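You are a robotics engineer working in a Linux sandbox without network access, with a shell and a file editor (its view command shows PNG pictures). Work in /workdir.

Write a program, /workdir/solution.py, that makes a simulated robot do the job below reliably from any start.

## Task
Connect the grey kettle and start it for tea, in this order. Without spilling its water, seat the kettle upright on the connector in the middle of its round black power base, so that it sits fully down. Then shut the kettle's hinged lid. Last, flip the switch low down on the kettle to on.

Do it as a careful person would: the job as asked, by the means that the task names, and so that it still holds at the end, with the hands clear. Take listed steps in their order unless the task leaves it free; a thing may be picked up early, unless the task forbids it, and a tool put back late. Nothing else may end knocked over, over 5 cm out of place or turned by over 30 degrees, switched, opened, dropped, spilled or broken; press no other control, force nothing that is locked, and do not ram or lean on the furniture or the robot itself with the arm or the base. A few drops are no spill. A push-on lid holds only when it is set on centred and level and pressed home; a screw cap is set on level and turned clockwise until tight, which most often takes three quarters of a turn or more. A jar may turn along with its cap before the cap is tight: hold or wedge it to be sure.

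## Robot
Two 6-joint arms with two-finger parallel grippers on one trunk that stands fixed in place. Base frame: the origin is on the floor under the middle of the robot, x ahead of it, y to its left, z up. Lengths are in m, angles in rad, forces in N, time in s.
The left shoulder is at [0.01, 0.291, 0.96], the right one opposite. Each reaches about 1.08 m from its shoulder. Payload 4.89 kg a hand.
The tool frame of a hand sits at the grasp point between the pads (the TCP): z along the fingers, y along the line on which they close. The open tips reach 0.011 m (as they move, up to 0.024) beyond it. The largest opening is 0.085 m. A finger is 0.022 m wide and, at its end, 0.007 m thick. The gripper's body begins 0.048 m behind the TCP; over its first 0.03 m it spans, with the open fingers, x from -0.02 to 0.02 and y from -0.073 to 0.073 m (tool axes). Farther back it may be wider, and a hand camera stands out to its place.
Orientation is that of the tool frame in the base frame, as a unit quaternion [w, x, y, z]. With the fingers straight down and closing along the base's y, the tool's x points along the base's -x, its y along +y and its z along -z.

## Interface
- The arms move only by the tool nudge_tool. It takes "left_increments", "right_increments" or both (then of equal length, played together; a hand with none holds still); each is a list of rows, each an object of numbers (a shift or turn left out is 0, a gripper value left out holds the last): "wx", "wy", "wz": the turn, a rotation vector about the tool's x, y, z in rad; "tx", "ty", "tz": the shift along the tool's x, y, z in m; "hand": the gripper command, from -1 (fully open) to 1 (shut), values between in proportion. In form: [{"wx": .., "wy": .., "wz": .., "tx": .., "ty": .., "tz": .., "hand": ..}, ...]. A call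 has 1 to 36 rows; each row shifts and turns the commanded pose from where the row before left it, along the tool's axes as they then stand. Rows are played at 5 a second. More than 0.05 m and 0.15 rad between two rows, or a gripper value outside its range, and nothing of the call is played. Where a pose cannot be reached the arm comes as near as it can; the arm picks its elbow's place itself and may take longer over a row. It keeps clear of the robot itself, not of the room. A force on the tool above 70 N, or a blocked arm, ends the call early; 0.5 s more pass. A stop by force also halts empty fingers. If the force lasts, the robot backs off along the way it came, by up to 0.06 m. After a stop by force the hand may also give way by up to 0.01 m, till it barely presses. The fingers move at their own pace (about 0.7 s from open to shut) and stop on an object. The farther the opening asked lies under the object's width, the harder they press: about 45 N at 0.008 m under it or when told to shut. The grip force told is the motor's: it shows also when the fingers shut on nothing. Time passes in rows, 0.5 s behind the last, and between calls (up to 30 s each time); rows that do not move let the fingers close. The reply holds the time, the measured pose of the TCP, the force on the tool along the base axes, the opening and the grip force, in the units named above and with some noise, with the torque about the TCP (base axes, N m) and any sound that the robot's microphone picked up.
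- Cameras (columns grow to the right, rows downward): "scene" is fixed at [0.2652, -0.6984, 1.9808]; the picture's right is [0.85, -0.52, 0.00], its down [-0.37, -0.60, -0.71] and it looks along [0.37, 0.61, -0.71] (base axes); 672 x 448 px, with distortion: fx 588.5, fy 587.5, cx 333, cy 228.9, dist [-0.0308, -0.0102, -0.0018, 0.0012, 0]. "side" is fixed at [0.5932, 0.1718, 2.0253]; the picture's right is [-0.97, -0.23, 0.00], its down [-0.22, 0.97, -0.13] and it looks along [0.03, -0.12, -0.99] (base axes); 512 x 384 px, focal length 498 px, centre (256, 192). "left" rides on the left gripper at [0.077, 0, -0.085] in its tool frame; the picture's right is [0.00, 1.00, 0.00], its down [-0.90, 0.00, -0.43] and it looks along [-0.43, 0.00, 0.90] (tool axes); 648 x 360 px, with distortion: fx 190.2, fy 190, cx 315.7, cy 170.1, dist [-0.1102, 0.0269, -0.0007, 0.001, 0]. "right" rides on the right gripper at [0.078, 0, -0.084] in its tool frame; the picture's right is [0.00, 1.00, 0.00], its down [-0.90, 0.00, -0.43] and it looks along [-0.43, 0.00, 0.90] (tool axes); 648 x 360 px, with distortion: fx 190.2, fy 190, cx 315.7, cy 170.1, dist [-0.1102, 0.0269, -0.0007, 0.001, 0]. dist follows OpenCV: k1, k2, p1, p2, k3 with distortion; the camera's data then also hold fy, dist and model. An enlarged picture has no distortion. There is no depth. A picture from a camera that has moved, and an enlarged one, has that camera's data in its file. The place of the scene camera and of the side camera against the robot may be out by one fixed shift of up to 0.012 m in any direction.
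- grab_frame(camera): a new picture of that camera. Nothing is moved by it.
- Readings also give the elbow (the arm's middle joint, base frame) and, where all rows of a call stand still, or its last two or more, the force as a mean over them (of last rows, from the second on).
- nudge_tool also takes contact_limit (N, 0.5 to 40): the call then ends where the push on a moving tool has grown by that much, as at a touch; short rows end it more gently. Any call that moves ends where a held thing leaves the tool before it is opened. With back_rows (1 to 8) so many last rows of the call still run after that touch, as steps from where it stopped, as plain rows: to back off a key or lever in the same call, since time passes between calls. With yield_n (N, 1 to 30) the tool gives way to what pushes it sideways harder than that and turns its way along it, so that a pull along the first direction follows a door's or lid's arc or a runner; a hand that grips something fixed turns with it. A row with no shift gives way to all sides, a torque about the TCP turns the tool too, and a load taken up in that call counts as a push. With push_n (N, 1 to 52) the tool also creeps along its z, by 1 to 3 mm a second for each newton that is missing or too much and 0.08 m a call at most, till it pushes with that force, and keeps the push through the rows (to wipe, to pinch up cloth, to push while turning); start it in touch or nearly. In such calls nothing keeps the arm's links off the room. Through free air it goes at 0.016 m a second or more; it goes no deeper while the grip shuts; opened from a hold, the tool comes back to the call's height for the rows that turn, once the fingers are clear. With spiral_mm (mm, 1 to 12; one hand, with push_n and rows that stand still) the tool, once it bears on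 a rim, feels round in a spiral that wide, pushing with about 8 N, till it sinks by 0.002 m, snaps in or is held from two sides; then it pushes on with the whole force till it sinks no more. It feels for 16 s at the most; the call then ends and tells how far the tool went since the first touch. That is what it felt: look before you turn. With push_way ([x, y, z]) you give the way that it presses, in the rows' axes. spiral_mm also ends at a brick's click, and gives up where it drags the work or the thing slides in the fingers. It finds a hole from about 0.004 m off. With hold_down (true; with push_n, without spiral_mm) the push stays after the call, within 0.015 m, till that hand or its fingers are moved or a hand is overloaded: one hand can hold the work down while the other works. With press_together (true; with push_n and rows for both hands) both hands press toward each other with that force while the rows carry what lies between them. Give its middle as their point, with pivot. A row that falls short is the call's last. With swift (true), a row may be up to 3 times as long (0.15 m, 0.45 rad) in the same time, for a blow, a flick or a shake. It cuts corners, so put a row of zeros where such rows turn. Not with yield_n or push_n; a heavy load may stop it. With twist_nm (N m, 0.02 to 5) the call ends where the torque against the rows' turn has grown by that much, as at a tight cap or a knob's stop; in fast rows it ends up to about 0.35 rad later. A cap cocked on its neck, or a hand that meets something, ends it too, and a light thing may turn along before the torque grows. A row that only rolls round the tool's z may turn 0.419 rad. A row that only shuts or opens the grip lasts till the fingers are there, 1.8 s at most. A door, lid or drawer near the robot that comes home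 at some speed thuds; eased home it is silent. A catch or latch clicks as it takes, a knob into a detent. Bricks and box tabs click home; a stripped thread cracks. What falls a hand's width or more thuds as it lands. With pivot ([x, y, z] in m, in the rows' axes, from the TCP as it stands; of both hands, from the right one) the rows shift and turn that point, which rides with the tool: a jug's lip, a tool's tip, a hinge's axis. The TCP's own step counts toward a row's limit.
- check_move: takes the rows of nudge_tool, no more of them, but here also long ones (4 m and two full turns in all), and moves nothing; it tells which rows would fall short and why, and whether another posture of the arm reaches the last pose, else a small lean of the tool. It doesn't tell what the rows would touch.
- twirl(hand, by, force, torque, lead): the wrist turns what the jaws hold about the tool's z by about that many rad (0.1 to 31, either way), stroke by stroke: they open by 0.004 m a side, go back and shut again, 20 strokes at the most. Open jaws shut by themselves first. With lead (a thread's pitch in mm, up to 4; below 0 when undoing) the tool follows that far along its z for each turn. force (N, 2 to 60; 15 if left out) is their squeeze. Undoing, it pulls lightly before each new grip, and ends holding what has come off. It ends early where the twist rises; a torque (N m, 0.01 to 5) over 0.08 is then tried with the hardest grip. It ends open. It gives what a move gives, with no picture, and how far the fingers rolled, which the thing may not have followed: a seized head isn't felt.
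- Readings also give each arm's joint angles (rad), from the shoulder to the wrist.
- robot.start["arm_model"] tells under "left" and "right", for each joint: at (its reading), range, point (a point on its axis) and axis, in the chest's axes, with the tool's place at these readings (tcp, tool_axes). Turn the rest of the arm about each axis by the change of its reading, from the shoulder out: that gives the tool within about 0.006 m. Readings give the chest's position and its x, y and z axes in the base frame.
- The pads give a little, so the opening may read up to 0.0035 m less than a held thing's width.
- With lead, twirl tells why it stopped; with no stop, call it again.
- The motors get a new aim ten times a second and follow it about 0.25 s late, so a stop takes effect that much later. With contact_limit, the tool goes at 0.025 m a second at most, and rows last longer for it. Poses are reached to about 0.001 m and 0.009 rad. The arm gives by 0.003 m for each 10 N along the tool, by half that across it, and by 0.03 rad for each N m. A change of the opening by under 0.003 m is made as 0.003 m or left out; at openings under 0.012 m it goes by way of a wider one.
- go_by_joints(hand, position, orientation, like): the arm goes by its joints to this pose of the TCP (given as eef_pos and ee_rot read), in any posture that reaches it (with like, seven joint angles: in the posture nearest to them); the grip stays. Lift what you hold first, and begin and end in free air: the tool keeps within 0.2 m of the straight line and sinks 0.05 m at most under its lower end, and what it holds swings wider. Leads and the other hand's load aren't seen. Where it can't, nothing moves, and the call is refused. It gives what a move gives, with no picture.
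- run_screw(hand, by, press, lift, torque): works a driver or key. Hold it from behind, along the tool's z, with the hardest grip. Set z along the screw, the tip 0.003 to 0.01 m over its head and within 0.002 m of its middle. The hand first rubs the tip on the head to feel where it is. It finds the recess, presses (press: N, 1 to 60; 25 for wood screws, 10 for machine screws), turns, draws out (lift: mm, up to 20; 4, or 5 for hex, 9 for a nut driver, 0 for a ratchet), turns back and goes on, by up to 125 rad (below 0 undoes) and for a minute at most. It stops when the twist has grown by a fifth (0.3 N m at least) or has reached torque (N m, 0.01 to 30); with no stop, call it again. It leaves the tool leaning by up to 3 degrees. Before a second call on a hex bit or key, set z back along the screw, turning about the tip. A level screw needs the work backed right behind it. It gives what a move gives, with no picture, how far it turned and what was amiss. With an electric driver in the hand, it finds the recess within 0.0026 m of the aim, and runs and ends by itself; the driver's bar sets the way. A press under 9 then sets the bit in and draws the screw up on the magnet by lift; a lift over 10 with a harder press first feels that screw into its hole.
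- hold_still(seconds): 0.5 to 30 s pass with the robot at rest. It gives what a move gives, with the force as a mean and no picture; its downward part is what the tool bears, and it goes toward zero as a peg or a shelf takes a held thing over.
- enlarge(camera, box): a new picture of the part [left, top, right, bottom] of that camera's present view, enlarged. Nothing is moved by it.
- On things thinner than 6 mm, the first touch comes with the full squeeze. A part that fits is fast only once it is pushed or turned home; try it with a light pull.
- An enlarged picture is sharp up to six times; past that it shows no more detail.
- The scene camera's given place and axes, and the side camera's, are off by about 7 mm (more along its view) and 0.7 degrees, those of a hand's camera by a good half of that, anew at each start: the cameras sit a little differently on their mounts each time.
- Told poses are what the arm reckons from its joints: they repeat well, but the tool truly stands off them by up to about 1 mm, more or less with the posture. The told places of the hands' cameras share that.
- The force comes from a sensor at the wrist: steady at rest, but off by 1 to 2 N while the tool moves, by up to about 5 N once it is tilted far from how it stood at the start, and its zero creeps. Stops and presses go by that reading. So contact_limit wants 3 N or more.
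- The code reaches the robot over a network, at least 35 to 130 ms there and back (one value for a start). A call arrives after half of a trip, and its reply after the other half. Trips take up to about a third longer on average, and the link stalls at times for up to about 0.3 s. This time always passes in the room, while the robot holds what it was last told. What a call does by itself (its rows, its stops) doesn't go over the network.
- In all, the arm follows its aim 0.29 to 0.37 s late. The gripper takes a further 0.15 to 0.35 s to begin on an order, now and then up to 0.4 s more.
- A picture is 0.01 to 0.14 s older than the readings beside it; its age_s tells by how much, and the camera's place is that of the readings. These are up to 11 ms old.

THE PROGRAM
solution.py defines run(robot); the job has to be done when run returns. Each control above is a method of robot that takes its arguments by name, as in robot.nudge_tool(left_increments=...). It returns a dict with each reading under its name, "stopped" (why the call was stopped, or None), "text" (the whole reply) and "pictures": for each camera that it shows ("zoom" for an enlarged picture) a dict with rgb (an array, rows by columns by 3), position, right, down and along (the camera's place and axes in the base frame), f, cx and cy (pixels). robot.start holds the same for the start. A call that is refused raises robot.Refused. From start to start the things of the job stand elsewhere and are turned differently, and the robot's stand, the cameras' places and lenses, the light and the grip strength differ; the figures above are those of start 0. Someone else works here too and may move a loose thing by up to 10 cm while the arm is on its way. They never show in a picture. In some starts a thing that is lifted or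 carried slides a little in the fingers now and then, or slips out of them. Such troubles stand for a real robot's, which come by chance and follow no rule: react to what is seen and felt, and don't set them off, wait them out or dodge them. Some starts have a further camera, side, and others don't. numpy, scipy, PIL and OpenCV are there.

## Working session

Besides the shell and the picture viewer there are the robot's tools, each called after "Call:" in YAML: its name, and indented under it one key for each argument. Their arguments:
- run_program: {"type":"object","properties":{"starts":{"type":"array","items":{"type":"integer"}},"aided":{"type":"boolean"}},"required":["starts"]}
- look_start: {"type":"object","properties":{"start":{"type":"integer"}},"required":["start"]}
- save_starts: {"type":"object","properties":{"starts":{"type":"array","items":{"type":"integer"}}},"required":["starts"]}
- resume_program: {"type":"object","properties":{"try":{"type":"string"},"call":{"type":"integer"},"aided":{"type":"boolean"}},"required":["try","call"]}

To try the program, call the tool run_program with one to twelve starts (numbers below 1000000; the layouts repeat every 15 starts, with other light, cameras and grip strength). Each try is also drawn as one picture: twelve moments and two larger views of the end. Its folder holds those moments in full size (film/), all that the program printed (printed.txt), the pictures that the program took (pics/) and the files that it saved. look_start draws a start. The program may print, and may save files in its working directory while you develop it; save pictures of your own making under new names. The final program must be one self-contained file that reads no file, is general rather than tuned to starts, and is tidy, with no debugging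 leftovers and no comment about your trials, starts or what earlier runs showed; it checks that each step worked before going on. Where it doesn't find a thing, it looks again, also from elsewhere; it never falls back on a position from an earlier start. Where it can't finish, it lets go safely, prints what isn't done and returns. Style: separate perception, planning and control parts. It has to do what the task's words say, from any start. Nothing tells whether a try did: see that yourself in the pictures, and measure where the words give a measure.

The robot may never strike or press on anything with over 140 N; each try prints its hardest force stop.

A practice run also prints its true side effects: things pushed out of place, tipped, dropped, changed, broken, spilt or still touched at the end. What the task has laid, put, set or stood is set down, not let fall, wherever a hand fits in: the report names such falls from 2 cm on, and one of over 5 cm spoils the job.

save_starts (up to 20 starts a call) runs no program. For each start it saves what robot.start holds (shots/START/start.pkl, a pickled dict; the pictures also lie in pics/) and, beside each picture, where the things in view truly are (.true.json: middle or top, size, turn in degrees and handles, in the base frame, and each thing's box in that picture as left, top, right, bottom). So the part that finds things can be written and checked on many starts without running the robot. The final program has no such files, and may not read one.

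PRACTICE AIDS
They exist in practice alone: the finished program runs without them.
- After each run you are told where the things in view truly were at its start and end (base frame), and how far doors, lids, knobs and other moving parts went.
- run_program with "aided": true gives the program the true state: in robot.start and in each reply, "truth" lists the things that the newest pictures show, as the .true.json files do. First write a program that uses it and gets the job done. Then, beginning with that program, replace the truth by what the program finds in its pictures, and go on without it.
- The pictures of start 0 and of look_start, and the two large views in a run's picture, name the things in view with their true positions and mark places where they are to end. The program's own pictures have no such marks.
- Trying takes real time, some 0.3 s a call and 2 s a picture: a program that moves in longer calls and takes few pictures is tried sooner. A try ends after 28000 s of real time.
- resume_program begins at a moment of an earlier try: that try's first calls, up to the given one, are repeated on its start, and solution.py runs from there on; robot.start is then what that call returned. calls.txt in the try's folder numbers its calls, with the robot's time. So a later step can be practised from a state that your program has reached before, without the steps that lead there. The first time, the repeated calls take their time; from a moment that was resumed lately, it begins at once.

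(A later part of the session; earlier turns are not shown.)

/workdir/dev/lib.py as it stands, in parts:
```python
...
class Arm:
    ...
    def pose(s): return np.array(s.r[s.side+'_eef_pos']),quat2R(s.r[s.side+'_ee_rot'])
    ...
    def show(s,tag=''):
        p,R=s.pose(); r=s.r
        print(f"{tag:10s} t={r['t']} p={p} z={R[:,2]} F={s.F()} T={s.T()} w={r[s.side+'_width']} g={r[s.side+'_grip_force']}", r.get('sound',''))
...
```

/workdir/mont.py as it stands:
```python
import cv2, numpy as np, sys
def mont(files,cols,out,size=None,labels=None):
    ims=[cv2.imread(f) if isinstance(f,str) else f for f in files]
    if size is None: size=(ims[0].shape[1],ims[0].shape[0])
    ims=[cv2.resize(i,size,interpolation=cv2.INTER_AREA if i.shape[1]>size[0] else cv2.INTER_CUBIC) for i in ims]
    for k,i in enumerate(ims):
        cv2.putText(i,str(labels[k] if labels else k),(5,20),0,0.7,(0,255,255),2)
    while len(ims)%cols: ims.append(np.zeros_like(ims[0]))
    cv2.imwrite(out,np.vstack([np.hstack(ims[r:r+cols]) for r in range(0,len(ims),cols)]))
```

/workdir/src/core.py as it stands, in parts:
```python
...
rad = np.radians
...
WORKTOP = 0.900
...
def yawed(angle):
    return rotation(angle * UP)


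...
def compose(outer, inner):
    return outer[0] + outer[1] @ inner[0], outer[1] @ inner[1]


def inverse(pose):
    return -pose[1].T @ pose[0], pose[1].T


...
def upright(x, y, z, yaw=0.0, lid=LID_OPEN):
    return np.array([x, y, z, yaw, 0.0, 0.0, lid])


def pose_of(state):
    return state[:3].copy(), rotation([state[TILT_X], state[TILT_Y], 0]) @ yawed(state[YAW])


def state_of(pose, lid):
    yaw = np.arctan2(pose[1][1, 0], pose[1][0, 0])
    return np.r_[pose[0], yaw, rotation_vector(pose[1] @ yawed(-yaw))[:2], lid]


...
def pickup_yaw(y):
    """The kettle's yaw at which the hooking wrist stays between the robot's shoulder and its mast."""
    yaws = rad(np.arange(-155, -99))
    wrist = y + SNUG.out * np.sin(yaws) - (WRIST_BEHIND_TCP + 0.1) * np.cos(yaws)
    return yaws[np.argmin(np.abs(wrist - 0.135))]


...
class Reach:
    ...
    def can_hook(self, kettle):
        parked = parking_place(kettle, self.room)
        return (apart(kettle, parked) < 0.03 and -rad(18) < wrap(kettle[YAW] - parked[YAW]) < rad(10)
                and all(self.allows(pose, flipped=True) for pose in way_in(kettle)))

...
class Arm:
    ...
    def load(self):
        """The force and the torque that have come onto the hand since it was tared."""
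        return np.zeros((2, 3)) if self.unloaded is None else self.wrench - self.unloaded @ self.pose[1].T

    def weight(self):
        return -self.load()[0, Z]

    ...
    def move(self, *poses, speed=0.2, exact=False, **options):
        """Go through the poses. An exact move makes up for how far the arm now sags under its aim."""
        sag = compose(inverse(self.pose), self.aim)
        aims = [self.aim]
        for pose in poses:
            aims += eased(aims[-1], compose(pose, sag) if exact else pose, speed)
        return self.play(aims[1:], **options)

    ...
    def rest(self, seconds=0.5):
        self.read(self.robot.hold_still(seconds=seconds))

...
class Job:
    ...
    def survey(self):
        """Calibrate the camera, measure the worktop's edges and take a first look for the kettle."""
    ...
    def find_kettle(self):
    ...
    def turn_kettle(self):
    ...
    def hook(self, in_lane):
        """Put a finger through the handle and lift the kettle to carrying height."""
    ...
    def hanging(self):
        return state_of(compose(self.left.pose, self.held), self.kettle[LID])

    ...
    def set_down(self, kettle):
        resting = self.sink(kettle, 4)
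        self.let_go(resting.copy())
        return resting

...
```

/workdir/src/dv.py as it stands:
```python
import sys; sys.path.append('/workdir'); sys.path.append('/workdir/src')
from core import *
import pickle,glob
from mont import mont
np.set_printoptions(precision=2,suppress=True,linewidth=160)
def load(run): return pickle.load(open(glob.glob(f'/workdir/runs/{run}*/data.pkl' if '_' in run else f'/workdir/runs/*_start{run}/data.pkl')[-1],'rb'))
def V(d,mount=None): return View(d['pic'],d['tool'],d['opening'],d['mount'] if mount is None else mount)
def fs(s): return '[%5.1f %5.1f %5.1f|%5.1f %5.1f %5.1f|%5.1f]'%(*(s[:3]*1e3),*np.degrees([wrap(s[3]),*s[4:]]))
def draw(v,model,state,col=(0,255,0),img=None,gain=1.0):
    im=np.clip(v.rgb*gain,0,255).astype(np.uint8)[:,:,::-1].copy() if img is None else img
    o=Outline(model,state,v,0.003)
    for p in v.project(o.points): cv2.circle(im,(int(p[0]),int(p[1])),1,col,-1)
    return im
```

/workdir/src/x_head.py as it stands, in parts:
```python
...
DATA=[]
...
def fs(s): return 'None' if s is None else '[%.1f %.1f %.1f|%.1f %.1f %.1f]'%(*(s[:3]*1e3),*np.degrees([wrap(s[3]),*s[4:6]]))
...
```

```bash
cd /workdir && for r in runs/015_* runs/016_start135 ; do echo $r; grep blind $r/log.txt | head -12 | sed 's/|82.0\]//; s/ \+/ /g' | cut -c1-150; done; grep -n "LOOSE =\|SNUG =\|HOOK.*=" runs/01[5-9]_start135/solution.py runs/015_start131/solution.py; sed -n 18,60p runs/019_start135/log.txt | cut -c1-190
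```

```text
runs/015_start131
 97.6 blind err[3.1 -1.0 1.2|-1.4 0.3 -0.5|0.2]
103.4 blind err[2.5 0.5 3.2|-0.7 0.6 0.2|0.2]
115.8 blind err[-1.1 4.4 3.6|0.5 1.3 0.2|0.2]
125.2 blind err[-1.6 7.1 3.9|0.8 2.0 -0.1|0.2]
134.6 blind err[-6.5 5.9 2.6|-0.7 1.5 0.6|0.2]
140.4 blind err[-6.1 6.8 2.2|-0.7 1.9 0.8|0.2]
145.8 blind err[-9.1 8.0 2.4|-0.3 1.8 1.2|0.2]
runs/015_start132
117.4 blind err[3.6 -1.6 1.1|-1.0 0.1 -0.5|0.1]
122.7 blind err[2.6 2.2 4.6|0.8 1.3 -1.0|0.2]
129.9 blind err[0.3 4.6 4.5|2.0 1.8 -0.5|0.2]
139.0 blind err[4.7 3.8 5.0|1.8 1.5 -1.2|0.2]
156.4 blind err[3.0 2.9 5.5|1.8 1.4 -1.2|0.2]
161.8 blind err[6.1 2.7 5.6|1.9 1.4 -1.3|0.2]
166.8 blind err[6.9 -0.4 4.5|1.3 0.4 -1.4|0.2]
171.8 blind err[5.7 0.1 4.5|0.9 0.7 -1.2|0.2]
177.3 blind err[12.4 2.6 3.8|3.5 0.4 -2.2|0.2]
runs/015_start133
108.5 blind err[0.0 -0.8 0.3|-1.8 0.2 -0.1|0.2]
114.1 blind err[2.2 1.7 2.0|-1.1 0.9 -0.7|0.2]
127.3 blind err[-0.5 5.7 2.3|0.0 1.7 0.3|0.2]
136.4 blind err[-0.1 7.6 2.1|1.9 1.7 -0.6|0.2]
152.4 blind err[-8.8 13.0 0.9|1.3 2.7 0.6|0.2]
158.8 blind err[1.7 7.7 2.4|3.6 1.7 -0.4|0.2]
164.3 blind err[2.6 8.9 2.3|4.7 1.5 -1.0|0.2]
169.8 blind err[-0.5 4.3 1.9|0.5 1.1 -0.2|0.2]
175.1 blind err[-1.7 5.2 2.1|0.7 1.3 0.2|0.2]
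runs/016_start135
104.1 blind [587.3 -26.6 940.5|-143.6 -1.1 1.3 err[1.5 -1.3 0.5|-0.8 -0.2 -0.5|0.1] #14
108.6 blind [575.2 -24.1 939.5|-143.8 -0.2 0.0 err[2.8 -2.1 0.8|-1.1 -0.5 -0.8|0.1] #15
119.7 blind [574.1 189.5 940.7|-114.2 0.4 0.2 err[1.7 -0.4 0.5|-0.7 -0.0 -0.4|0.1] #16
128.5 blind [725.1 189.7 939.1|-140.1 -0.2 0.1 err[2.3 -1.4 0.4|-1.0 -0.2 -0.4|0.2] #17
136.4 blind [814.3 186.6 931.4|-140.1 -1.8 2.2 err[1.9 0.1 0.2|-0.2 -0.0 -1.1|0.1] #18
145.6 blind [724.6 189.9 936.5|-139.8 -0.2 0.1 err[2.2 -0.6 0.1|-0.3 -0.1 -1.2|0.2] #19
153.9 blind [577.5 188.5 935.2|-114.2 -0.5 -0.9 err[5.1 -1.5 -0.3|-1.6 0.0 -1.3|0.2] #20
165.2 blind [573.0 -22.2 932.9|-143.8 1.2 0.8 err[-1.3 5.0 0.7|1.9 0.6 -0.7|0.2] #21
243.8 blind [573.6 -29.6 939.7|-145.2 -1.3 1.7 err[3.4 -1.9 0.9|-1.7 -0.2 -0.4|0.2] #31
248.3 blind [562.7 -25.2 940.7|-145.1 0.1 0.1 err[3.0 -1.2 1.1|-1.3 -0.1 -0.4|0.2] #32
259.4 blind [563.0 190.5 940.2|-114.6 0.5 0.1 err[3.5 0.5 1.0|-1.0 -0.0 -0.5|0.2] #33
267.7 blind [712.8 188.7 939.3|-139.7 -0.4 -0.2 err[4.7 -1.6 1.0|-1.5 -0.2 -0.7|0.2] #34
runs/016_start135/solution.py:487:LOOSE = Hold(0.127, 0.131, rad(61), 0.068)
runs/016_start135/solution.py:488:SNUG = Hold(0.1215, 0.130, rad(44), 0.062)
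runs/017_start135/solution.py:487:LOOSE = Hold(0.127, 0.131, rad(61), 0.068)
runs/017_start135/solution.py:488:SNUG = Hold(0.1215, 0.130, rad(44), 0.062)
runs/019_start135/solution.py:488:LOOSE = Hold(0.1236, 0.138, rad(70), 0.056)
runs/019_start135/solution.py:489:SNUG = Hold(0.1212, 0.1362, rad(53), 0.050)
runs/015_start131/solution.py:487:LOOSE = Hold(0.127, 0.131, rad(61), 0.068)
runs/015_start131/solution.py:488:SNUG = Hold(0.1215, 0.130, rad(44), 0.062)
 72.3 hook
 86.7    track_kettle [591.5 -25.8 900.0|-138.4 0.0 0.0|82.0] q0.81 err[1.8 -2.5 -0.3|-1.3 -0.2 0.2|0.2] #12
100.5      blind [586.8 -23.4 945.0|-137.6 0.1 -0.0|82.0]  err[1.0 0.5 1.1|-1.0 0.4 -0.9|0.2] w13.8 0.0512 [-59. -85.  -6.]
103.2      blind [581.3 -23.7 940.7|-137.6 0.1 -0.0|82.0]  err[1.9 1.3 1.4|-0.8 0.4 -1.3|0.2] w13.8 0.0512 [-56. -88.  -5.]
113.6      blind [580.8 190.9 940.9|-114.2 0.3 0.1|82.0]  err[-9.2 13.8 5.3|6.3 2.6 -4.5|0.2] w13.8 0.0538 [-52. -89.   9.]
120.0      blind [729.9 188.3 939.3|-142.4 -0.3 -0.2|82.0]  err[-5.4 17.6 3.6|8.9 -1.3 -4.6|0.2] w13.8 0.0515 [-58. -82.  13.]
132.8      blind [973.3 189.6 940.1|-143.0 -0.1 -0.1|82.0]  err[-5.1 17.3 3.8|8.8 -1.3 -4.7|0.2] w13.5 0.0515 [-55. -85.  16.]
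132.8 feel_for_dish
135.8      blind [974.0 189.6 931.0|-143.4 0.3 -0.3|82.0]  err[-6.5 20.4 3.4|9.6 -1.0 -4.4|0.3] w9.7 0.0515 [-63. -83.   7.]
141.3    foot [974.0 189.6 925.3|-143.4 0.0 0.0|82.0] true [981.5 168.6 920.2|-145.8 -3.4 0.4|81.8] F [-1.1 -0.3 -5.3]
147.3      blind [977.4 184.4 929.0|-143.2 0.2 0.0|82.0]  err[4.4 -2.8 1.3|-5.4 -0.5 -1.7|0.2] w14.4 0.0509 [-40. -80.  -0.]
157.2    stop: stopped in row 3 (left hand): the held thing left the tool; the commanded pose is now the measured o F [1.1, 4.9, 2.3]
157.2    foot [977.4 184.4 917.8|-143.2 0.0 0.0|82.0] true [977.1 188.4 916.8|-136.7 0.4 -0.1|81.9] F [ 3.3  3.  -0.4]
157.2    foot [977.4 184.4 917.8|-143.2 0.0 0.0|82.0] true [977.1 188.4 916.8|-136.7 0.4 -0.1|81.9] F [ 3.3  3.  -0.4]
157.2 let_go
170.3    left at [977.4 187.5 916.0|-138.1 0.1 0.1|81.8]
170.3 inspect
184.8    track_kettle [977.2 187.3 917.2|-138.5 0.0 0.0|82.1] q0.78 err[-0.3 -0.2 1.2|-0.4 -0.1 -0.1|0.3] #14
184.8 shut_lid
197.2 inspect
203.9    track_kettle [978.1 187.2 916.5|-138.4 -0.1 -0.2|3.4] q0.76 err[0.6 -0.3 0.5|-0.3 -0.3 -0.3|0.5] #16
212.9    stop: stopped in row 21 (left hand): the force on the tool changed by as much as was asked; the commanded  F [-1.0, 1.5, 4.1]
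212.9    text: heard: click
214.6 inspect
221.5    track_kettle [978.1 187.3 916.2|-138.4 -0.1 -0.1|0.8] q0.76 err[0.6 -0.2 0.2|-0.3 -0.2 -0.2|0.8] #18
221.5 switch_on
230.4    text: heard: click
234.2 inspect
240.7    track_kettle [978.2 187.2 916.5|-138.2 -0.2 -0.3|0.8] q0.72 err[0.7 -0.3 0.5|-0.1 -0.3 -0.4|0.8] #20
240.7    lamp_is_lit True
240.7    lamp_is_lit True
240.7 clear_hands
```

```bash
cd /workdir && sed -n 18,45p runs/019_start137/log.txt | cut -c1-190; for r in runs/017_start135 runs/018_start137; do echo $r; head -50 $r/printed.txt | cut -c1-200; done
```

```text
 80.2 hook
 94.4    track_kettle [537.0 172.7 900.0|-103.3 0.0 0.0|82.0] q0.78 err[3.4 0.0 0.2|-0.8 0.1 -0.2|0.2] #12
108.6      blind [532.5 167.7 938.9|-102.4 -1.8 0.2|82.0]  err[2.5 1.7 1.1|-1.2 0.9 -0.9|0.2] w14.7 0.0512 [-55. -77. -13.]
111.1      blind [532.7 173.3 939.3|-102.4 -0.2 0.1|82.0]  err[1.8 1.4 1.2|-1.2 1.0 -0.5|0.2] w14.4 0.0512 [-59. -78.  -9.]
114.6      blind [534.4 194.3 947.4|-113.9 2.1 -0.7|82.0]  err[2.2 1.4 1.4|-0.9 0.9 -1.0|0.2] w15.3 0.0508 [-61. -71. -18.]
121.0      blind [684.7 189.5 940.4|-143.1 -0.1 -0.3|82.0]  err[2.3 -0.2 1.2|-1.1 0.2 -1.0|0.2] w17.3 0.0508 [-53. -64. -35.]
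132.8      blind [925.2 189.2 940.0|-142.8 0.0 0.1|82.0]  err[4.9 9.0 4.2|1.9 1.5 -4.3|0.3] w17.4 0.0533 [-53. -61. -32.]
132.8 feel_for_dish
135.8      blind [925.1 189.9 929.2|-143.3 0.0 -0.0|82.0]  err[4.6 8.7 4.2|1.7 1.5 -4.3|0.3] w16.8 0.0533 [-52. -64. -27.]
148.7    stop: stopped in row 3 (left hand): the held thing left the tool; the commanded pose is now the measured o F [0.4, 1.2, -12.0]
148.7    foot [925.1 189.9 917.1|-143.3 0.0 0.0|82.0] true [927.1 185.6 915.9|-143.3 -0.1 0.0|81.9] F [ -2.2   1.  -11.6]
149.6    stop: stopped in row 2 (left hand): the held thing left the tool; the commanded pose is now the measured o F [-0.3, 2.3, -3.7]
149.6    foot [925.1 189.9 917.8|-143.3 0.0 0.0|82.0] true [927.1 186.2 916.0|-143.3 0.2 0.1|81.9] F [-2.9  2.1 -3.3]
149.6 let_go
167.9    left at [927.1 186.2 916.0|-143.3 0.2 0.1|81.9]
167.9 inspect
181.9    track_kettle [928.4 185.8 918.0|-143.7 -0.0 -0.2|82.0] q0.80 err[1.3 -0.4 2.0|-0.4 -0.2 -0.2|0.1] #14
181.9 shut_lid
194.0 inspect
200.5    track_kettle [929.1 185.8 917.2|-143.5 -0.1 -0.4|3.1] q0.77 err[2.0 -0.4 1.2|-0.2 -0.3 -0.4|0.2] #16
209.3    stop: stopped in row 20 (left hand): the force on the tool changed by as much as was asked; the commanded  F [2.0, 0.8, 3.0]
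209.3    text: heard: click
211.0 inspect
217.9    track_kettle [929.1 186.0 916.8|-143.5 -0.2 -0.4|0.6] q0.78 err[2.0 -0.2 0.8|-0.2 -0.3 -0.5|0.6] #18
217.9 switch_on
226.7    text: heard: click
230.4 inspect
236.7    track_kettle [929.4 185.6 916.3|-143.9 -0.2 -0.3|0.7] q0.76 err[2.3 -0.7 0.2|-0.6 -0.4 -0.3|0.7] #20
runs/017_start135
start [ 893.6  111.8 1069.9] [0. 0. 0.] F [-1.5, 2.4, -11.2] T [-0.73, 1.3, -0.09] 0.0624 0.1 [0.962, 0.171, 1.038] 1
['stopped', 'text', 't', 'left_eef_pos', 'left_ee_rot', 'left_contact_force', 'left_mean force', 'left_wrist_torque', 'left_width', 'left_grip_force', 'left_joint angles', 'left_elbow', 'right_eef_pos
up10 [ 894.9  111.8 1067.9] [-1.67  2.17 -0.06] F [-1.0, 1.9, -11.3] T [-0.65, 1.3, -0.07] 0.0624 0.0 [0.962, 0.169, 1.032] 4
    stopped in row 1 (left hand): the held thing left the tool; the commanded pose is now the measured one
back [ 893.7  111.4 1066.7] [-3.11  3.8  -0.05] F [-2.3, 1.3, -10.3] T [-0.62, 1.26, 0.04] 0.0624 0.2 [0.96, 0.168, 1.028] 6
    stopped in row 2 (left hand): the force on the tool changed by as much as was asked; the commanded pose now lies on the row's line, as far along as the tool got
still [ 893.9  111.2 1066.2] [-3.11  3.8  -0.05] F [-1.8, 1.9, -11.4] T [-0.67, 1.21, -0.01] 0.0624 0.0 [0.96, 0.168, 1.027] 6
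zero [ 893.8  111.2 1066.2] [-3.11  3.8  -0.05] F [-1.8, 1.8, -11.0] T [-0.64, 1.24, 0.0] 0.0624 0.0 [0.96, 0.168, 1.027] 6
up10 [ 894.4  111.7 1076.6] [-2.99  3.8   0.03] F [-1.0, 1.8, -11.8] T [-0.72, 1.22, -0.09] 0.0624 0.5 [0.961, 0.168, 1.037] 6
back100 [ 794.4  111.2 1079.5] [-3.13  3.74  0.09] F [-1.3, 2.2, -11.4] T [-0.67, 1.22, -0.08] 0.0624 0.6 [0.86, 0.168, 1.04] 6
runs/018_start137
hold_still None [0.4025, 0.0576, 1.3705] [0.291, -0.328, 0.0, 1.555, -0.459, -1.079, -0.559] [-0.0731, 0.4531, 1.362] []
[0.308 0.115 1.042]
nudge_tool stopped in row 5 (left hand): the arm was blocked; the commanded pose is now the measured one [0.3255, 0.1065, 1.335] [0.677, -0.475, 0.0, 1.73, -0.421, -1.805, -0.483] [-0.0961, 0.536, 1.3
nudge_tool stopped in row 3 (left hand): the arm was blocked (forearm on something outside); the commanded pose is now the measured one [0.3272, 0.1057, 1.3227] [0.674, -0.478, 0.0, 1.761, -0.398, -1.
nudge_tool None [0.4021, 0.0596, 1.3711] [0.286, -0.33, 0.0, 1.552, -0.469, -1.075, -0.567] [-0.0741, 0.4519, 1.3621] []
nudge_tool None [0.7437, 0.0604, 1.4465] [0.106, 0.719, 0.0, 0.021, -0.96, -0.895, -0.586] [0.337, 0.3831, 1.2799] ['left hand out of reach, approached as far as the arm can: row 11 (row 11: joint 3 a
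[0.744 0.06  1.446]
nudge_tool None [0.5439, 0.0595, 1.446] [0.171, 0.019, 0.0, 1.059, -0.614, -0.962, -0.578] [0.067, 0.4118, 1.385] []
[0.544 0.06  1.446]
```

```bash
cd /workdir && cat > src/x3.py <<'EOF'
def tk(r,TT={}):
    new={t['name']:t for t in r.get('truth',[])}
    if 'kettle' in new: TT.clear()
    TT.update(new)
    A=[[0.0315,0,0.098],[0.1248,0,0.113]];B=[TT['kettle']['centre'],TT['kettle']['handles'][0]]
    if 'kettle lid' in TT: A.append([0.0615,0,0.199]);B.append(TT['kettle lid']['pivot'])
    if 'kettle switch' in TT: A.append([0.036,-0.0624,0.022]);B.append(TT['kettle switch']['pivot'])
    A=np.array(A);B=np.array(B)
    R=yawed(rad(TT['kettle']['yaw'])) if len(A)<3 else Rotation.align_vectors(B-B.mean(0),A-A.mean(0))[0].as_matrix()
    return state_of((B.mean(0)-R@A.mean(0),R),rad(82))
def run(robot):
    global CARRY_HEIGHT
    CARRY_HEIGHT=WORKTOP+0.02
    last={}
    class R:
        Refused=robot.Refused; start=robot.start
        def __getattr__(s,n):
            def f(**k):
                r=getattr(robot,n)(**k); last.update(r); return r
            return f
    rb=R(); job=Job(rb); arm=job.left; log=open('log.txt','w')
    job.survey()
    for _ in range(3):
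        if job.kettle is None: job.kettle=job.find_kettle()
        if job.reach.can_hook(job.kettle): break
        job.turn_kettle()
    k0=job.kettle.copy(); job.hook(False)
    events=0; prev=None
    for i in range(24):
        y=np.clip(k0[Y],0.0,0.12)+(0.04 if i%2 else -0.04)
        st=upright(k0[X],y,CARRY_HEIGHT,pickup_yaw(y))
        ok=arm.move(compose(pose_of(st),inverse(job.held)),exact=True,speed=0.05,touch=20); stop=last['stopped']; txt=last['text']
        arm.rest(); g=last['left_grip_force']
        r=rb.grab_frame(camera='left'); k=tk(r); h=job.hanging(); e=k-h
        DATA.append(dict(pic=r['pictures']['left'],tool=arm.pose,opening=arm.opening,mount=job.eye.mount,truth=k,blind=h,load=arm.load()))
        print('%.1f'%last['t'],fs(e),'open',arm.opening,'grip',g,'w%.1f'%arm.weight(),(np.cross(arm.load()[0],arm.load()[1])/arm.weight()**2@arm.pose[1]*1e3).round(),stop or '',last.get('heard') or '',file=log,flush=True)
        if prev is not None and np.linalg.norm(e[:3]-prev[:3])>0.004: events+=1
        prev=e
        if arm.weight()<6: break
    pickle.dump(DATA,open('data.pkl','wb'))
    print('events',events,'n',i+1,fs(e))
    job.set_down(job.hanging())
EOF
cat src/core.py src/x_head.py src/x3.py > solution.py
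```

```text
(no output)
```

Call:
run_program:
  starts: [135,137,142,143,144,146]
  aided: true

```text
start 135: the program ran to its end; ended at 120 s after 61 calls; force stops 0; side effects: none; picture: runs/024_start135/film.png
truly, at the start (base frame, m): kettle middle [0.604, -0.012, 0.998], turned 163.0 degrees; kettle base middle [0.974, 0.189, 0.911], turned 50.0 degrees; kettle lid middle [0.583, -0.006, 1.156], turned to 82.0 degrees (shut 0.0, open 82.0); kettle switch middle [0.609, 0.087, 0.922], turned to 0.0 degrees (shut 0.0, open 14.0)
truly, at the end (base frame, m): kettle middle [0.593, -0.054, 0.998], turned -175.0 degrees; kettle base middle [0.974, 0.189, 0.911], turned 50.0 degrees; kettle lid middle [0.572, -0.056, 1.156], turned to 81.8 degrees (shut 0.0, open 82.0); kettle switch middle [0.56, 0.04, 0.922], turned to 0.0 degrees (shut 0.0, open 14.0)
truly, parts that move: kettle lid turns from 0 (shut) to 82 (open) degrees: 82 at the start, 81.6 to 82 on the way, 81.8 at the end; kettle switch turns from 0 (shut) to 14 (open) degrees: 0 at the start, 0 to 0 on the way, 0 at the end; sandwich press switch turns from -7 (shut) to 7 (open) degrees: -7 at the start, -7 to -7 on the way, -7 at the end; sandwich press lid turns from 0 (shut) to 100 (open) degrees: -0 at the start, -0 to -0 on the way, -0 at the end; kitchen scale tare button slides from 0 (shut) to 2 (open) mm: -0 at the start, -0 to -0 on the way, -0 at the end; top drawer slides from 0 (shut) to 475 (open) mm: 0 at the start, 0 to 0 on the way, 0 at the end
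events 3 n 4 [40.2 -85.1 -11.9|-52.5 3.9 4.2]

start 137: the program ran to its end; ended at 244 s after 128 calls; force stops 0; side effects: none; picture: runs/024_start137/film.png
truly, at the start (base frame, m): kettle middle [0.579, 0.176, 0.998], turned -19.0 degrees; kettle base middle [0.925, 0.19, 0.911], turned 64.0 degrees; kettle lid middle [0.6, 0.17, 1.156], turned to 82.0 degrees (shut 0.0, open 82.0); kettle switch middle [0.569, 0.077, 0.922], turned to 0.0 degrees (shut 0.0, open 14.0)
truly, at the end (base frame, m): kettle middle [0.54, 0.125, 0.998], turned -112.0 degrees; kettle base middle [0.925, 0.19, 0.911], turned 64.0 degrees; kettle lid middle [0.533, 0.104, 1.156], turned to 81.8 degrees (shut 0.0, open 82.0); kettle switch middle [0.442, 0.138, 0.922], turned to 0.0 degrees (shut 0.0, open 14.0)
truly, parts that move: kettle lid turns from 0 (shut) to 82 (open) degrees: 82 at the start, 81.7 to 82 on the way, 81.8 at the end; kettle switch turns from 0 (shut) to 14 (open) degrees: 0 at the start, 0 to 0 on the way, 0 at the end; toaster lever slides from 0 (shut) to 76 (open) mm: -0 at the start, -0 to -0 on the way, -0 at the end; sandwich press lid turns from 0 (shut) to 100 (open) degrees: -0 at the start, -0 to -0 on the way, -0 at the end; sandwich press switch turns from -7 (shut) to 7 (open) degrees: -7 at the start, -7 to -7 on the way, -7 at the end; toaster browning dial turns from 0 (shut) to 250 (open) degrees: 100 at the start, 100 to 100 on the way, 100 at the end; top drawer slides from 0 (shut) to 475 (open) mm: 0 at the start, 0 to 0 on the way, 0 at the end; kitchen scale tare button slides from 0 (shut) to 2 (open) mm: -0 at the start, -0 to -0 on the way, -0 at the end
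events 4 n 24 [6.1 -16.3 -6.2|-5.6 -5.3 4.4]

start 142: the program ran to its end; ended at 107 s after 52 calls; force stops 0; side effects: none; picture: runs/024_start142/film.png
truly, at the start (base frame, m): kettle middle [0.475, 0.04, 0.998], turned -86.0 degrees; kettle base middle [0.95, 0.255, 0.911], turned 96.0 degrees; kettle lid middle [0.477, 0.018, 1.156], turned to 82.0 degrees (shut 0.0, open 82.0); kettle switch middle [0.38, 0.009, 0.922], turned to 0.0 degrees (shut 0.0, open 14.0)
truly, at the end (base frame, m): kettle middle [0.464, -0.011, 0.998], turned -131.0 degrees; kettle base middle [0.95, 0.255, 0.911], turned 96.0 degrees; kettle lid middle [0.45, -0.027, 1.156], turned to 81.8 degrees (shut 0.0, open 82.0); kettle switch middle [0.376, 0.035, 0.922], turned to 0.0 degrees (shut 0.0, open 14.0)
truly, parts that move: kettle lid turns from 0 (shut) to 82 (open) degrees: 82 at the start, 81.6 to 82 on the way, 81.8 at the end; kettle switch turns from 0 (shut) to 14 (open) degrees: 0 at the start, 0 to 0 on the way, 0 at the end; toaster lever slides from 0 (shut) to 76 (open) mm: -0 at the start, -0 to -0 on the way, -0 at the end; sandwich press switch turns from -7 (shut) to 7 (open) degrees: -7 at the start, -7 to -7 on the way, -7 at the end; sandwich press lid turns from 0 (shut) to 100 (open) degrees: -0 at the start, -0 to -0 on the way, -0 at the end; kitchen scale tare button slides from 0 (shut) to 2 (open) mm: -0 at the start, -0 to -0 on the way, -0 at the end; top drawer slides from 0 (shut) to 475 (open) mm: 0 at the start, 0 to 0 on the way, 0 at the end
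events 0 n 1 [6.2 -11.2 -2.5|-5.7 0.2 2.3]

start 143: the program ran to its end; ended at 229 s after 127 calls; force stops 0; side effects: none; picture: runs/024_start143/film.png
truly, at the start (base frame, m): kettle middle [0.558, -0.051, 0.998], turned 130.0 degrees; kettle base middle [1.004, 0.243, 0.911], turned -36.0 degrees; kettle lid middle [0.543, -0.034, 1.156], turned to 82.0 degrees (shut 0.0, open 82.0); kettle switch middle [0.617, 0.029, 0.922], turned to 0.0 degrees (shut 0.0, open 14.0)
truly, at the end (base frame, m): kettle middle [0.562, 0.013, 0.998], turned -124.0 degrees; kettle base middle [1.004, 0.243, 0.911], turned -36.0 degrees; kettle lid middle [0.55, -0.006, 1.156], turned to 81.9 degrees (shut 0.0, open 82.0); kettle switch middle [0.469, 0.047, 0.922], turned to 0.0 degrees (shut 0.0, open 14.0)
truly, parts that move: kettle lid turns from 0 (shut) to 82 (open) degrees: 82 at the start, 81.8 to 82 on the way, 81.9 at the end; kettle switch turns from 0 (shut) to 14 (open) degrees: 0 at the start, 0 to 0 on the way, 0 at the end; sandwich press switch turns from -7 (shut) to 7 (open) degrees: -7 at the start, -7 to -7 on the way, -7 at the end; sandwich press lid turns from 0 (shut) to 100 (open) degrees: -0 at the start, -0 to -0 on the way, -0 at the end; top drawer slides from 0 (shut) to 475 (open) mm: 0 at the start, 0 to 0 on the way, 0 at the end
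events 1 n 24 [-4.2 -5.1 -3.5|0.5 -1.8 2.6]

start 144: the program ran to its end; ended at 247 s after 128 calls; force stops 0; side effects: none; picture: runs/024_start144/film.png
truly, at the start (base frame, m): kettle middle [0.577, 0.149, 0.998], turned 96.0 degrees; kettle base middle [0.84, 0.261, 0.911], turned 4.0 degrees; kettle lid middle [0.574, 0.171, 1.156], turned to 82.0 degrees (shut 0.0, open 82.0); kettle switch middle [0.671, 0.184, 0.922], turned to 0.0 degrees (shut 0.0, open 14.0)
truly, at the end (base frame, m): kettle middle [0.503, 0.121, 0.998], turned -113.0 degrees; kettle base middle [0.84, 0.261, 0.911], turned 4.0 degrees; kettle lid middle [0.495, 0.101, 1.156], turned to 81.8 degrees (shut 0.0, open 82.0); kettle switch middle [0.404, 0.136, 0.922], turned to 0.0 degrees (shut 0.0, open 14.0)
truly, parts that move: kettle lid turns from 0 (shut) to 82 (open) degrees: 82 at the start, 81.8 to 82 on the way, 81.8 at the end; kettle switch turns from 0 (shut) to 14 (open) degrees: 0 at the start, 0 to 0 on the way, 0 at the end; toaster lever slides from 0 (shut) to 76 (open) mm: -0 at the start, -0 to -0 on the way, -0 at the end; toaster browning dial turns from 0 (shut) to 250 (open) degrees: 100 at the start, 100 to 100 on the way, 100 at the end; toaster cancel button slides from 0 (shut) to 2 (open) mm: -0 at the start, -0 to -0 on the way, -0 at the end; sandwich press lid turns from 0 (shut) to 100 (open) degrees: -0 at the start, -0 to -0 on the way, -0 at the end; sandwich press switch turns from -7 (shut) to 7 (open) degrees: -7 at the start, -7 to -7 on the way, -7 at the end; top drawer slides from 0 (shut) to 475 (open) mm: 0 at the start, 0 to 0 on the way, 0 at the end
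events 6 n 24 [13.8 -10.0 -3.0|-8.9 -1.6 4.4]

start 146: the program ran to its end; ended at 225 s after 128 calls; force stops 0; side effects: none; picture: runs/024_start146/film.png
truly, at the start (base frame, m): kettle middle [0.484, 0.008, 0.998], turned 179.0 degrees; kettle base middle [0.74, 0.217, 0.911], turned -94.0 degrees; kettle lid middle [0.462, 0.007, 1.156], turned to 82.0 degrees (shut 0.0, open 82.0); kettle switch middle [0.462, 0.105, 0.922], turned to 0.0 degrees (shut 0.0, open 14.0)
truly, at the end (base frame, m): kettle middle [0.487, 0.011, 0.998], turned -129.0 degrees; kettle base middle [0.74, 0.217, 0.911], turned -94.0 degrees; kettle lid middle [0.473, -0.006, 1.156], turned to 81.8 degrees (shut 0.0, open 82.0); kettle switch middle [0.397, 0.053, 0.922], turned to 0.0 degrees (shut 0.0, open 14.0)
truly, parts that move: kettle lid turns from 0 (shut) to 82 (open) degrees: 82 at the start, 81.7 to 82 on the way, 81.8 at the end; kettle switch turns from 0 (shut) to 14 (open) degrees: 0 at the start, 0 to 0 on the way, 0 at the end; toaster lever slides from 0 (shut) to 76 (open) mm: -0 at the start, -0 to -0 on the way, -0 at the end; sandwich press switch turns from -7 (shut) to 7 (open) degrees: -7 at the start, -7 to -7 on the way, -7 at the end; sandwich press lid turns from 0 (shut) to 100 (open) degrees: -0 at the start, -0 to -0 on the way, -0 at the end; top drawer slides from 0 (shut) to 475 (open) mm: 0 at the start, 0 to 0 on the way, 0 at the end; kitchen scale tare button slides from 0 (shut) to 2 (open) mm: -0 at the start, -0 to -0 on the way, -0 at the end
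events 1 n 24 [5.6 -13.8 -3.9|-7.3 -1.2 5.0]
```

```bash
cd /workdir; for s in 135 142 137 143 144 146; do echo == $s; cut -c1-150 runs/024_start$s/log.txt; done
```

```text
== 135
88.4 [-2.1 -1.9 -1.1|0.3 -0.2 1.2] open 0.0512 grip 19.4 w14.3 [-55. -85. -13.]  
94.0 [11.7 -23.6 -5.9|-18.1 1.7 7.0] open 0.0518 grip 19.0 w13.6 [-46. -82.  17.]  
99.4 [12.1 -29.5 -6.7|-24.8 7.1 5.5] open 0.0509 grip 4.3 w6.2 [-33. -71. -20.] stopped in row 9 (left hand): the held thing left the tool; the comman
104.2 [40.2 -85.1 -11.9|-52.5 3.9 4.2] open 0.048 grip 6.6 w0.3 [-2552.   692.   744.]  
== 142
89.6 [6.2 -11.2 -2.5|-5.7 0.2 2.3] open 0.054 grip 3.1 w3.5 [-175. -182.   39.] stopped in row 6 (left hand): the held thing left the tool; the comman
== 137
98.3 [-2.5 -1.3 -1.4|0.9 -0.5 1.1] open 0.0512 grip 19.8 w9.1 [ -89. -130.  -29.]  
103.3 [0.0 -2.9 -1.5|0.0 -1.0 0.5] open 0.0508 grip 19.5 w8.2 [-110. -135.  -17.]  
108.4 [-2.8 -0.6 -1.4|1.2 -0.5 1.1] open 0.0508 grip 19.3 w9.1 [ -89. -133.  -29.]  
113.5 [-1.6 -1.5 -1.2|1.1 -0.8 0.6] open 0.0508 grip 19.2 w8.8 [-100. -127.  -27.]  
118.6 [-2.0 -0.7 -1.1|0.9 -0.4 0.9] open 0.0508 grip 19.0 w9.2 [ -92. -127.  -28.]  
123.7 [-1.3 -0.9 -0.3|1.0 -0.5 0.6] open 0.0508 grip 19.1 w8.3 [-102. -140.  -17.]  
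128.9 [-1.6 -0.9 -1.2|0.6 -0.5 0.9] open 0.0508 grip 19.3 w9.5 [ -84. -127.  -34.]  
134.1 [-0.9 -1.9 -0.9|0.8 -0.8 0.6] open 0.0508 grip 18.6 w8.1 [-110. -136.  -16.]  
139.2 [1.7 -17.5 -6.7|-5.5 -4.5 5.6] open 0.0561 grip 18.1 w9.5 [ -84. -119.  -18.]  
144.3 [6.2 -16.5 -6.1|-5.4 -5.6 4.0] open 0.0561 grip 19.7 w8.4 [ -89. -135.   -3.]  
149.4 [1.5 -17.3 -6.6|-5.3 -4.4 5.6] open 0.0561 grip 19.2 w9.3 [ -84. -122.  -14.]  
154.5 [4.5 -17.0 -6.7|-5.5 -5.8 4.8] open 0.0561 grip 19.4 w8.6 [ -95. -125.   -4.]  
159.5 [2.5 -17.6 -6.9|-5.9 -4.6 5.5] open 0.0555 grip 18.7 w9.3 [ -84. -123.  -14.]  
164.6 [4.8 -16.7 -6.9|-5.3 -5.7 4.7] open 0.0555 grip 18.9 w8.4 [ -98. -126.    0.]  
169.7 [1.9 -16.9 -6.1|-5.4 -4.4 5.4] open 0.0555 grip 18.8 w9.8 [ -82. -116.  -20.]  
174.7 [5.2 -16.4 -6.1|-5.0 -5.3 4.3] open 0.0555 grip 18.3 w8.7 [ -90. -130.   -5.]  
179.8 [2.5 -17.3 -6.4|-5.3 -4.6 5.2] open 0.0555 grip 18.2 w9.4 [ -87. -117.  -14.]  
184.9 [6.3 -17.1 -6.7|-5.7 -5.6 4.3] open 0.0555 grip 18.5 w8.8 [ -93. -123.   -5.]  
190.0 [1.8 -16.7 -6.0|-5.1 -4.4 5.2] open 0.0555 grip 18.3 w9.7 [ -80. -119.  -19.]  
195.2 [5.5 -16.2 -6.6|-5.3 -5.5 4.4] open 0.0555 grip 18.5 w8.3 [-101. -128.    2.]  
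200.4 [3.1 -18.3 -6.5|-6.0 -4.6 5.3] open 0.0555 grip 18.3 w9.6 [ -81. -119.  -16.]  
205.7 [4.2 -15.7 -6.1|-4.8 -5.4 4.6] open 0.0555 grip 17.9 w8.7 [ -94. -125.   -6.]  
210.8 [3.0 -17.8 -6.6|-5.9 -4.5 5.4] open 0.0555 grip 18.2 w9.4 [ -79. -123.  -15.]  
216.0 [6.1 -16.3 -6.2|-5.6 -5.3 4.4] open 0.0555 grip 17.8 w9.0 [ -92. -119.   -8.]  
== 143
91.1 [-3.8 -1.6 -2.8|1.2 -0.4 1.4] open 0.0513 grip 19.1 w13.4 [-62. -86.  -3.]  
95.9 [-2.6 -1.8 -2.5|1.4 -0.5 0.9] open 0.0509 grip 18.6 w13.3 [-59. -94.  -2.]  
100.7 [-2.3 -2.0 -2.6|1.0 -0.4 1.1] open 0.0509 grip 19.2 w12.7 [-64. -90.   8.]  
105.5 [-1.5 -2.7 -2.5|1.1 -0.7 0.9] open 0.0509 grip 18.7 w12.9 [-61. -95.   4.]  
110.2 [-2.0 -2.0 -2.4|1.0 -0.2 0.9] open 0.0509 grip 18.6 w13.4 [-63. -85.   0.]  
115.1 [-2.3 -2.6 -2.8|1.0 -0.6 1.1] open 0.0509 grip 18.4 w12.9 [-64. -95.   3.]  
119.9 [-1.0 -3.0 -2.7|0.6 -0.5 0.8] open 0.0509 grip 18.4 w13.3 [-62. -86.   1.]  
124.6 [-2.2 -1.2 -2.1|1.3 -0.2 0.9] open 0.0509 grip 17.8 w13.0 [-65. -92.   3.]  
129.3 [-2.2 -2.4 -2.8|0.8 -0.4 1.1] open 0.0509 grip 18.3 w13.1 [-59. -91.   2.]  
134.1 [-3.0 -2.7 -3.1|1.0 -0.7 1.4] open 0.0509 grip 18.4 w12.9 [-62. -95.   4.]  
138.8 [-1.5 -2.6 -2.2|0.4 -0.3 1.0] open 0.0509 grip 17.7 w12.8 [-62. -93.   6.]  
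143.6 [-2.7 -1.3 -2.5|1.1 -0.2 1.1] open 0.0509 grip 17.4 w13.0 [-59. -98.   0.]  
148.5 [-1.6 -2.3 -2.7|0.9 -0.4 1.0] open 0.0509 grip 17.9 w13.6 [-60. -87.  -4.]  
153.3 [-1.4 -2.5 -2.4|0.6 -0.5 0.9] open 0.0509 grip 17.9 w13.2 [-61. -93.   1.]  
158.2 [-1.6 -2.6 -2.5|0.6 -0.4 0.9] open 0.0509 grip 17.7 w13.4 [-57. -90.  -3.]  
162.9 [-2.0 -1.5 -2.2|1.4 -0.3 0.8] open 0.0509 grip 17.7 w12.8 [-62. -99.   4.]  
168.6 [-1.8 -2.0 -2.3|0.9 -0.2 0.9] open 0.0505 grip 18.2 w12.9 [-65. -90.   4.]  
173.3 [-1.1 -2.7 -2.5|0.7 -0.5 1.0] open 0.0505 grip 17.0 w12.8 [-64. -94.   6.]  
178.1 [-1.9 -2.1 -2.4|0.6 -0.1 1.0] open 0.0505 grip 17.4 w13.3 [-63. -88.  -1.]  
183.5 [-3.5 -5.8 -3.8|0.6 -2.1 2.3] open 0.0513 grip 19.4 w13.5 [-56. -91.  -4.]  
188.3 [-3.6 -6.1 -3.6|-0.0 -1.6 2.6] open 0.0513 grip 19.6 w13.3 [-59. -89.   2.]  
193.1 [-4.0 -4.8 -3.4|0.7 -1.7 2.3] open 0.0513 grip 19.0 w12.9 [-58. -96.   4.]  
197.8 [-4.0 -6.3 -3.7|0.0 -1.7 2.6] open 0.0513 grip 18.5 w13.0 [-58. -93.   3.]  
202.6 [-4.2 -5.1 -3.5|0.5 -1.8 2.6] open 0.0513 grip 19.1 w12.4 [ -58. -101.    9.]  
== 144
102.8 [3.8 -12.2 -4.3|-4.9 -2.8 4.1] open 0.0536 grip 19.1 w14.1 [-60. -78.   1.]  
107.8 [6.4 -11.1 -4.4|-4.2 -3.8 3.4] open 0.0536 grip 19.0 w13.8 [-66. -73.   2.]  
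113.1 [4.7 -11.4 -4.1|-4.5 -2.8 4.0] open 0.0536 grip 18.8 w13.5 [-58. -84.   6.]  
118.1 [6.2 -9.9 -3.8|-4.2 -3.5 3.2] open 0.0531 grip 19.0 w13.7 [-64. -74.   4.]  
123.2 [5.7 -12.5 -4.5|-4.7 -3.0 3.5] open 0.0531 grip 18.5 w13.6 [-60. -83.   6.]  
128.4 [6.5 -10.6 -3.9|-4.5 -3.7 3.3] open 0.0531 grip 18.4 w13.4 [-66. -77.   6.]  
133.6 [4.3 -11.7 -4.2|-4.8 -2.8 4.0] open 0.0531 grip 17.9 w13.6 [-58. -84.   5.]  
138.7 [6.0 -10.1 -3.8|-4.3 -3.5 3.4] open 0.0531 grip 18.3 w13.5 [-66. -75.   5.]  
143.7 [4.5 -11.5 -3.9|-4.5 -2.6 3.9] open 0.0531 grip 18.3 w13.9 [-56. -82.   2.]  
148.7 [5.5 -10.1 -4.2|-4.4 -3.6 3.6] open 0.0531 grip 18.3 w13.1 [-67. -81.   9.]  
153.8 [5.2 -12.2 -4.2|-5.0 -2.8 3.9] open 0.0531 grip 18.3 w13.4 [-55. -88.   7.]  
158.8 [5.7 -9.8 -4.1|-4.2 -3.4 3.4] open 0.0531 grip 18.4 w14.0 [-63. -75.   0.]  
163.8 [5.0 -11.8 -4.3|-4.8 -2.9 3.8] open 0.0531 grip 18.3 w13.7 [-58. -82.   4.]  
169.6 [13.5 -10.4 -3.5|-9.1 -1.8 4.7] open 0.0515 grip 18.9 w13.4 [-67. -77.  14.]  
174.6 [11.4 -14.1 -3.7|-9.3 -1.0 4.7] open 0.0515 grip 18.8 w13.6 [-59. -83.  13.]  
179.7 [12.5 -10.0 -3.0|-8.8 -1.6 4.7] open 0.0515 grip 19.0 w13.7 [-63. -77.  11.]  
184.7 [11.9 -13.5 -3.2|-9.4 -0.8 4.7] open 0.0513 grip 19.3 w13.6 [-57. -85.  14.]  
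189.9 [14.3 -10.8 -3.2|-9.2 -1.8 4.3] open 0.0513 grip 18.8 w14.2 [-63. -73.   6.]  
195.1 [12.3 -13.4 -3.3|-9.0 -0.7 4.5] open 0.0513 grip 19.6 w13.5 [-59. -84.  15.]  
200.1 [12.8 -9.9 -2.9|-8.6 -1.6 4.7] open 0.0513 grip 18.4 w13.2 [-67. -80.  16.]  
205.2 [11.9 -13.0 -3.1|-9.1 -0.7 4.6] open 0.0513 grip 18.7 w12.9 [-59. -90.  23.]  
210.2 [14.8 -10.0 -2.8|-9.2 -1.6 4.3] open 0.0513 grip 18.9 w13.3 [-65. -80.  17.]  
215.3 [12.1 -14.0 -3.1|-9.5 -0.9 4.6] open 0.0513 grip 18.1 w13.5 [-57. -85.  16.]  
220.5 [13.8 -10.0 -3.0|-8.9 -1.6 4.4] open 0.0513 grip 18.5 w13.7 [-67. -74.  11.]  
== 146
86.3 [-1.4 -1.0 -0.9|0.4 -0.4 1.0] open 0.0512 grip 18.3 w13.6 [-51. -94.  -7.]  
91.1 [1.8 -14.0 -4.7|-5.0 -2.8 4.7] open 0.0541 grip 18.2 w13.3 [-53. -83.   5.]  
96.0 [-1.1 -14.1 -4.6|-5.2 -1.4 5.4] open 0.0541 grip 17.6 w14.1 [-48. -86.  -1.]  
100.7 [1.0 -13.3 -4.6|-5.0 -2.5 5.0] open 0.0541 grip 17.9 w14.5 [-56. -77.  -1.]  
105.7 [-0.6 -14.0 -4.4|-5.3 -1.5 5.2] open 0.0541 grip 17.4 w13.4 [-53. -90.   9.]  
110.4 [2.3 -14.2 -5.0|-5.4 -2.8 5.0] open 0.0541 grip 17.7 w13.8 [-53. -88.   5.]  
115.3 [-0.7 -14.8 -4.6|-4.9 -1.8 5.1] open 0.0541 grip 17.4 w13.7 [-49. -91.   7.]  
120.0 [1.2 -13.6 -4.4|-4.9 -2.6 4.9] open 0.0541 grip 17.4 w13.8 [-51. -89.   3.]  
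124.7 [-0.5 -13.5 -4.5|-4.9 -1.6 5.0] open 0.0541 grip 17.8 w12.9 [ -49. -100.   12.]  
129.4 [0.7 -13.5 -5.0|-4.6 -2.8 5.1] open 0.0541 grip 17.3 w14.3 [-55. -81.   0.]  
134.1 [-1.5 -14.0 -4.6|-5.3 -1.6 5.4] open 0.0541 grip 17.2 w13.3 [-51. -94.   9.]  
138.8 [1.0 -12.7 -4.7|-4.5 -2.7 4.8] open 0.0541 grip 17.8 w13.8 [-56. -82.   6.]  
143.7 [-0.2 -15.0 -4.2|-5.4 -1.7 5.0] open 0.0541 grip 17.2 w13.2 [-48. -97.   8.]  
148.5 [2.2 -14.0 -4.6|-5.1 -2.7 4.8] open 0.0541 grip 17.9 w14.2 [-52. -85.   2.]  
153.9 [3.9 -17.1 -4.0|-8.0 -0.6 4.8] open 0.0525 grip 18.9 w13.4 [-53. -91.  14.]  
158.6 [5.4 -14.2 -3.8|-7.2 -1.3 5.0] open 0.0525 grip 18.8 w14.0 [-56. -82.   9.]  
163.4 [3.3 -15.6 -3.5|-7.7 -0.3 5.0] open 0.0525 grip 18.3 w13.6 [-53. -90.  12.]  
168.1 [5.5 -13.9 -3.6|-7.3 -1.3 5.1] open 0.0525 grip 18.2 w13.8 [-54. -87.  10.]  
172.9 [3.0 -15.5 -3.3|-7.7 -0.2 4.9] open 0.0525 grip 18.3 w14.1 [-45. -91.   2.]  
177.7 [5.7 -14.6 -4.0|-7.8 -1.3 5.1] open 0.0525 grip 17.9 w14.4 [-51. -85.   4.]  
182.4 [4.2 -17.2 -3.5|-8.2 -0.4 4.7] open 0.0525 grip 18.4 w13.6 [-48. -93.  11.]  
187.2 [6.0 -15.2 -4.2|-7.5 -1.6 4.9] open 0.0525 grip 18.2 w14.2 [-54. -83.   6.]  
192.0 [3.7 -16.6 -3.7|-8.3 -0.3 4.9] open 0.0525 grip 18.5 w13.2 [-52. -95.  16.]  
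196.8 [5.6 -13.8 -3.9|-7.3 -1.2 5.0] open 0.0525 grip 17.8 w13.9 [-54. -85.   9.]  
```

```bash
cd /workdir/src && python - <<'EOF'
from dv import *
ims=[];lab=[]
for r,i in (('024_start135',0),('024_start135',1),('024_start135',3),('024_start137',7),('024_start137',8),('024_start144',23)):
    d=load(r)[i]; ims.append(np.clip((d['pic']['rgb']/255.)**0.7*255,0,255).astype(np.uint8)[:,:,::-1].copy()); lab.append(r[-3:]+' %d'%i)
mont(ims,3,'/workdir/view/show.png',labels=lab)
import pickle
for i in range(20):
    s=pickle.load(open(f'/workdir/shots/{i}/start.pkl','rb')); p=s['pictures']['scene']; print(i,np.array(p['position']),np.array(p['along']),round(p['f']),'side' in s['pictures'])
EOF
```

```text
0 [ 0.27 -0.7   1.98] [ 0.37  0.61 -0.71] 588 True
1 [ 0.64 -0.44  1.91] [-0.02  0.58 -0.81] 588 True
2 [ 0.76 -0.55  1.7 ] [-0.13  0.79 -0.61] 588 True
3 [ 0.82 -0.29  1.83] [-0.36  0.53 -0.77] 588 True
4 [ 0.33 -1.7   2.31] [ 0.13  0.84 -0.53] 588 True
5 [ 0.61 -0.43  1.83] [-0.1   0.66 -0.74] 588 True
6 [ 0.73 -0.42  1.85] [-0.23  0.56 -0.79] 570 True
7 [ 0.7  -0.46  1.91] [-0.17  0.59 -0.79] 539 True
8 [ 0.88 -0.58  1.76] [-0.22  0.7  -0.67] 578 True
9 [ 0.74 -0.39  1.77] [-0.22  0.66 -0.72] 588 True
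10 [ 0.72 -0.54  1.71] [-0.08  0.79 -0.61] 588 True
11 [0.97 0.42 1.78] [-0.55 -0.36 -0.76] 423 True
12 [ 0.66 -0.42  1.86] [ 0.03  0.66 -0.75] 582 True
13 [ 0.52 -0.52  1.83] [ 0.1   0.64 -0.76] 588 True
14 [ 0.81 -0.5   1.73] [-0.22  0.74 -0.64] 588 True
15 [-0.25 -1.46  2.25] [ 0.39  0.75 -0.53] 588 True
16 [ 0.81 -0.45  1.88] [-0.18  0.63 -0.76] 588 True
17 [ 0.52 -0.41  1.83] [ 0.22  0.62 -0.76] 588 True
18 [ 0.53 -0.59  1.61] [-0.06  0.85 -0.52] 588 True
19 [ 0.58 -0.44  1.89] [ 0.05  0.63 -0.78] 588 True
```

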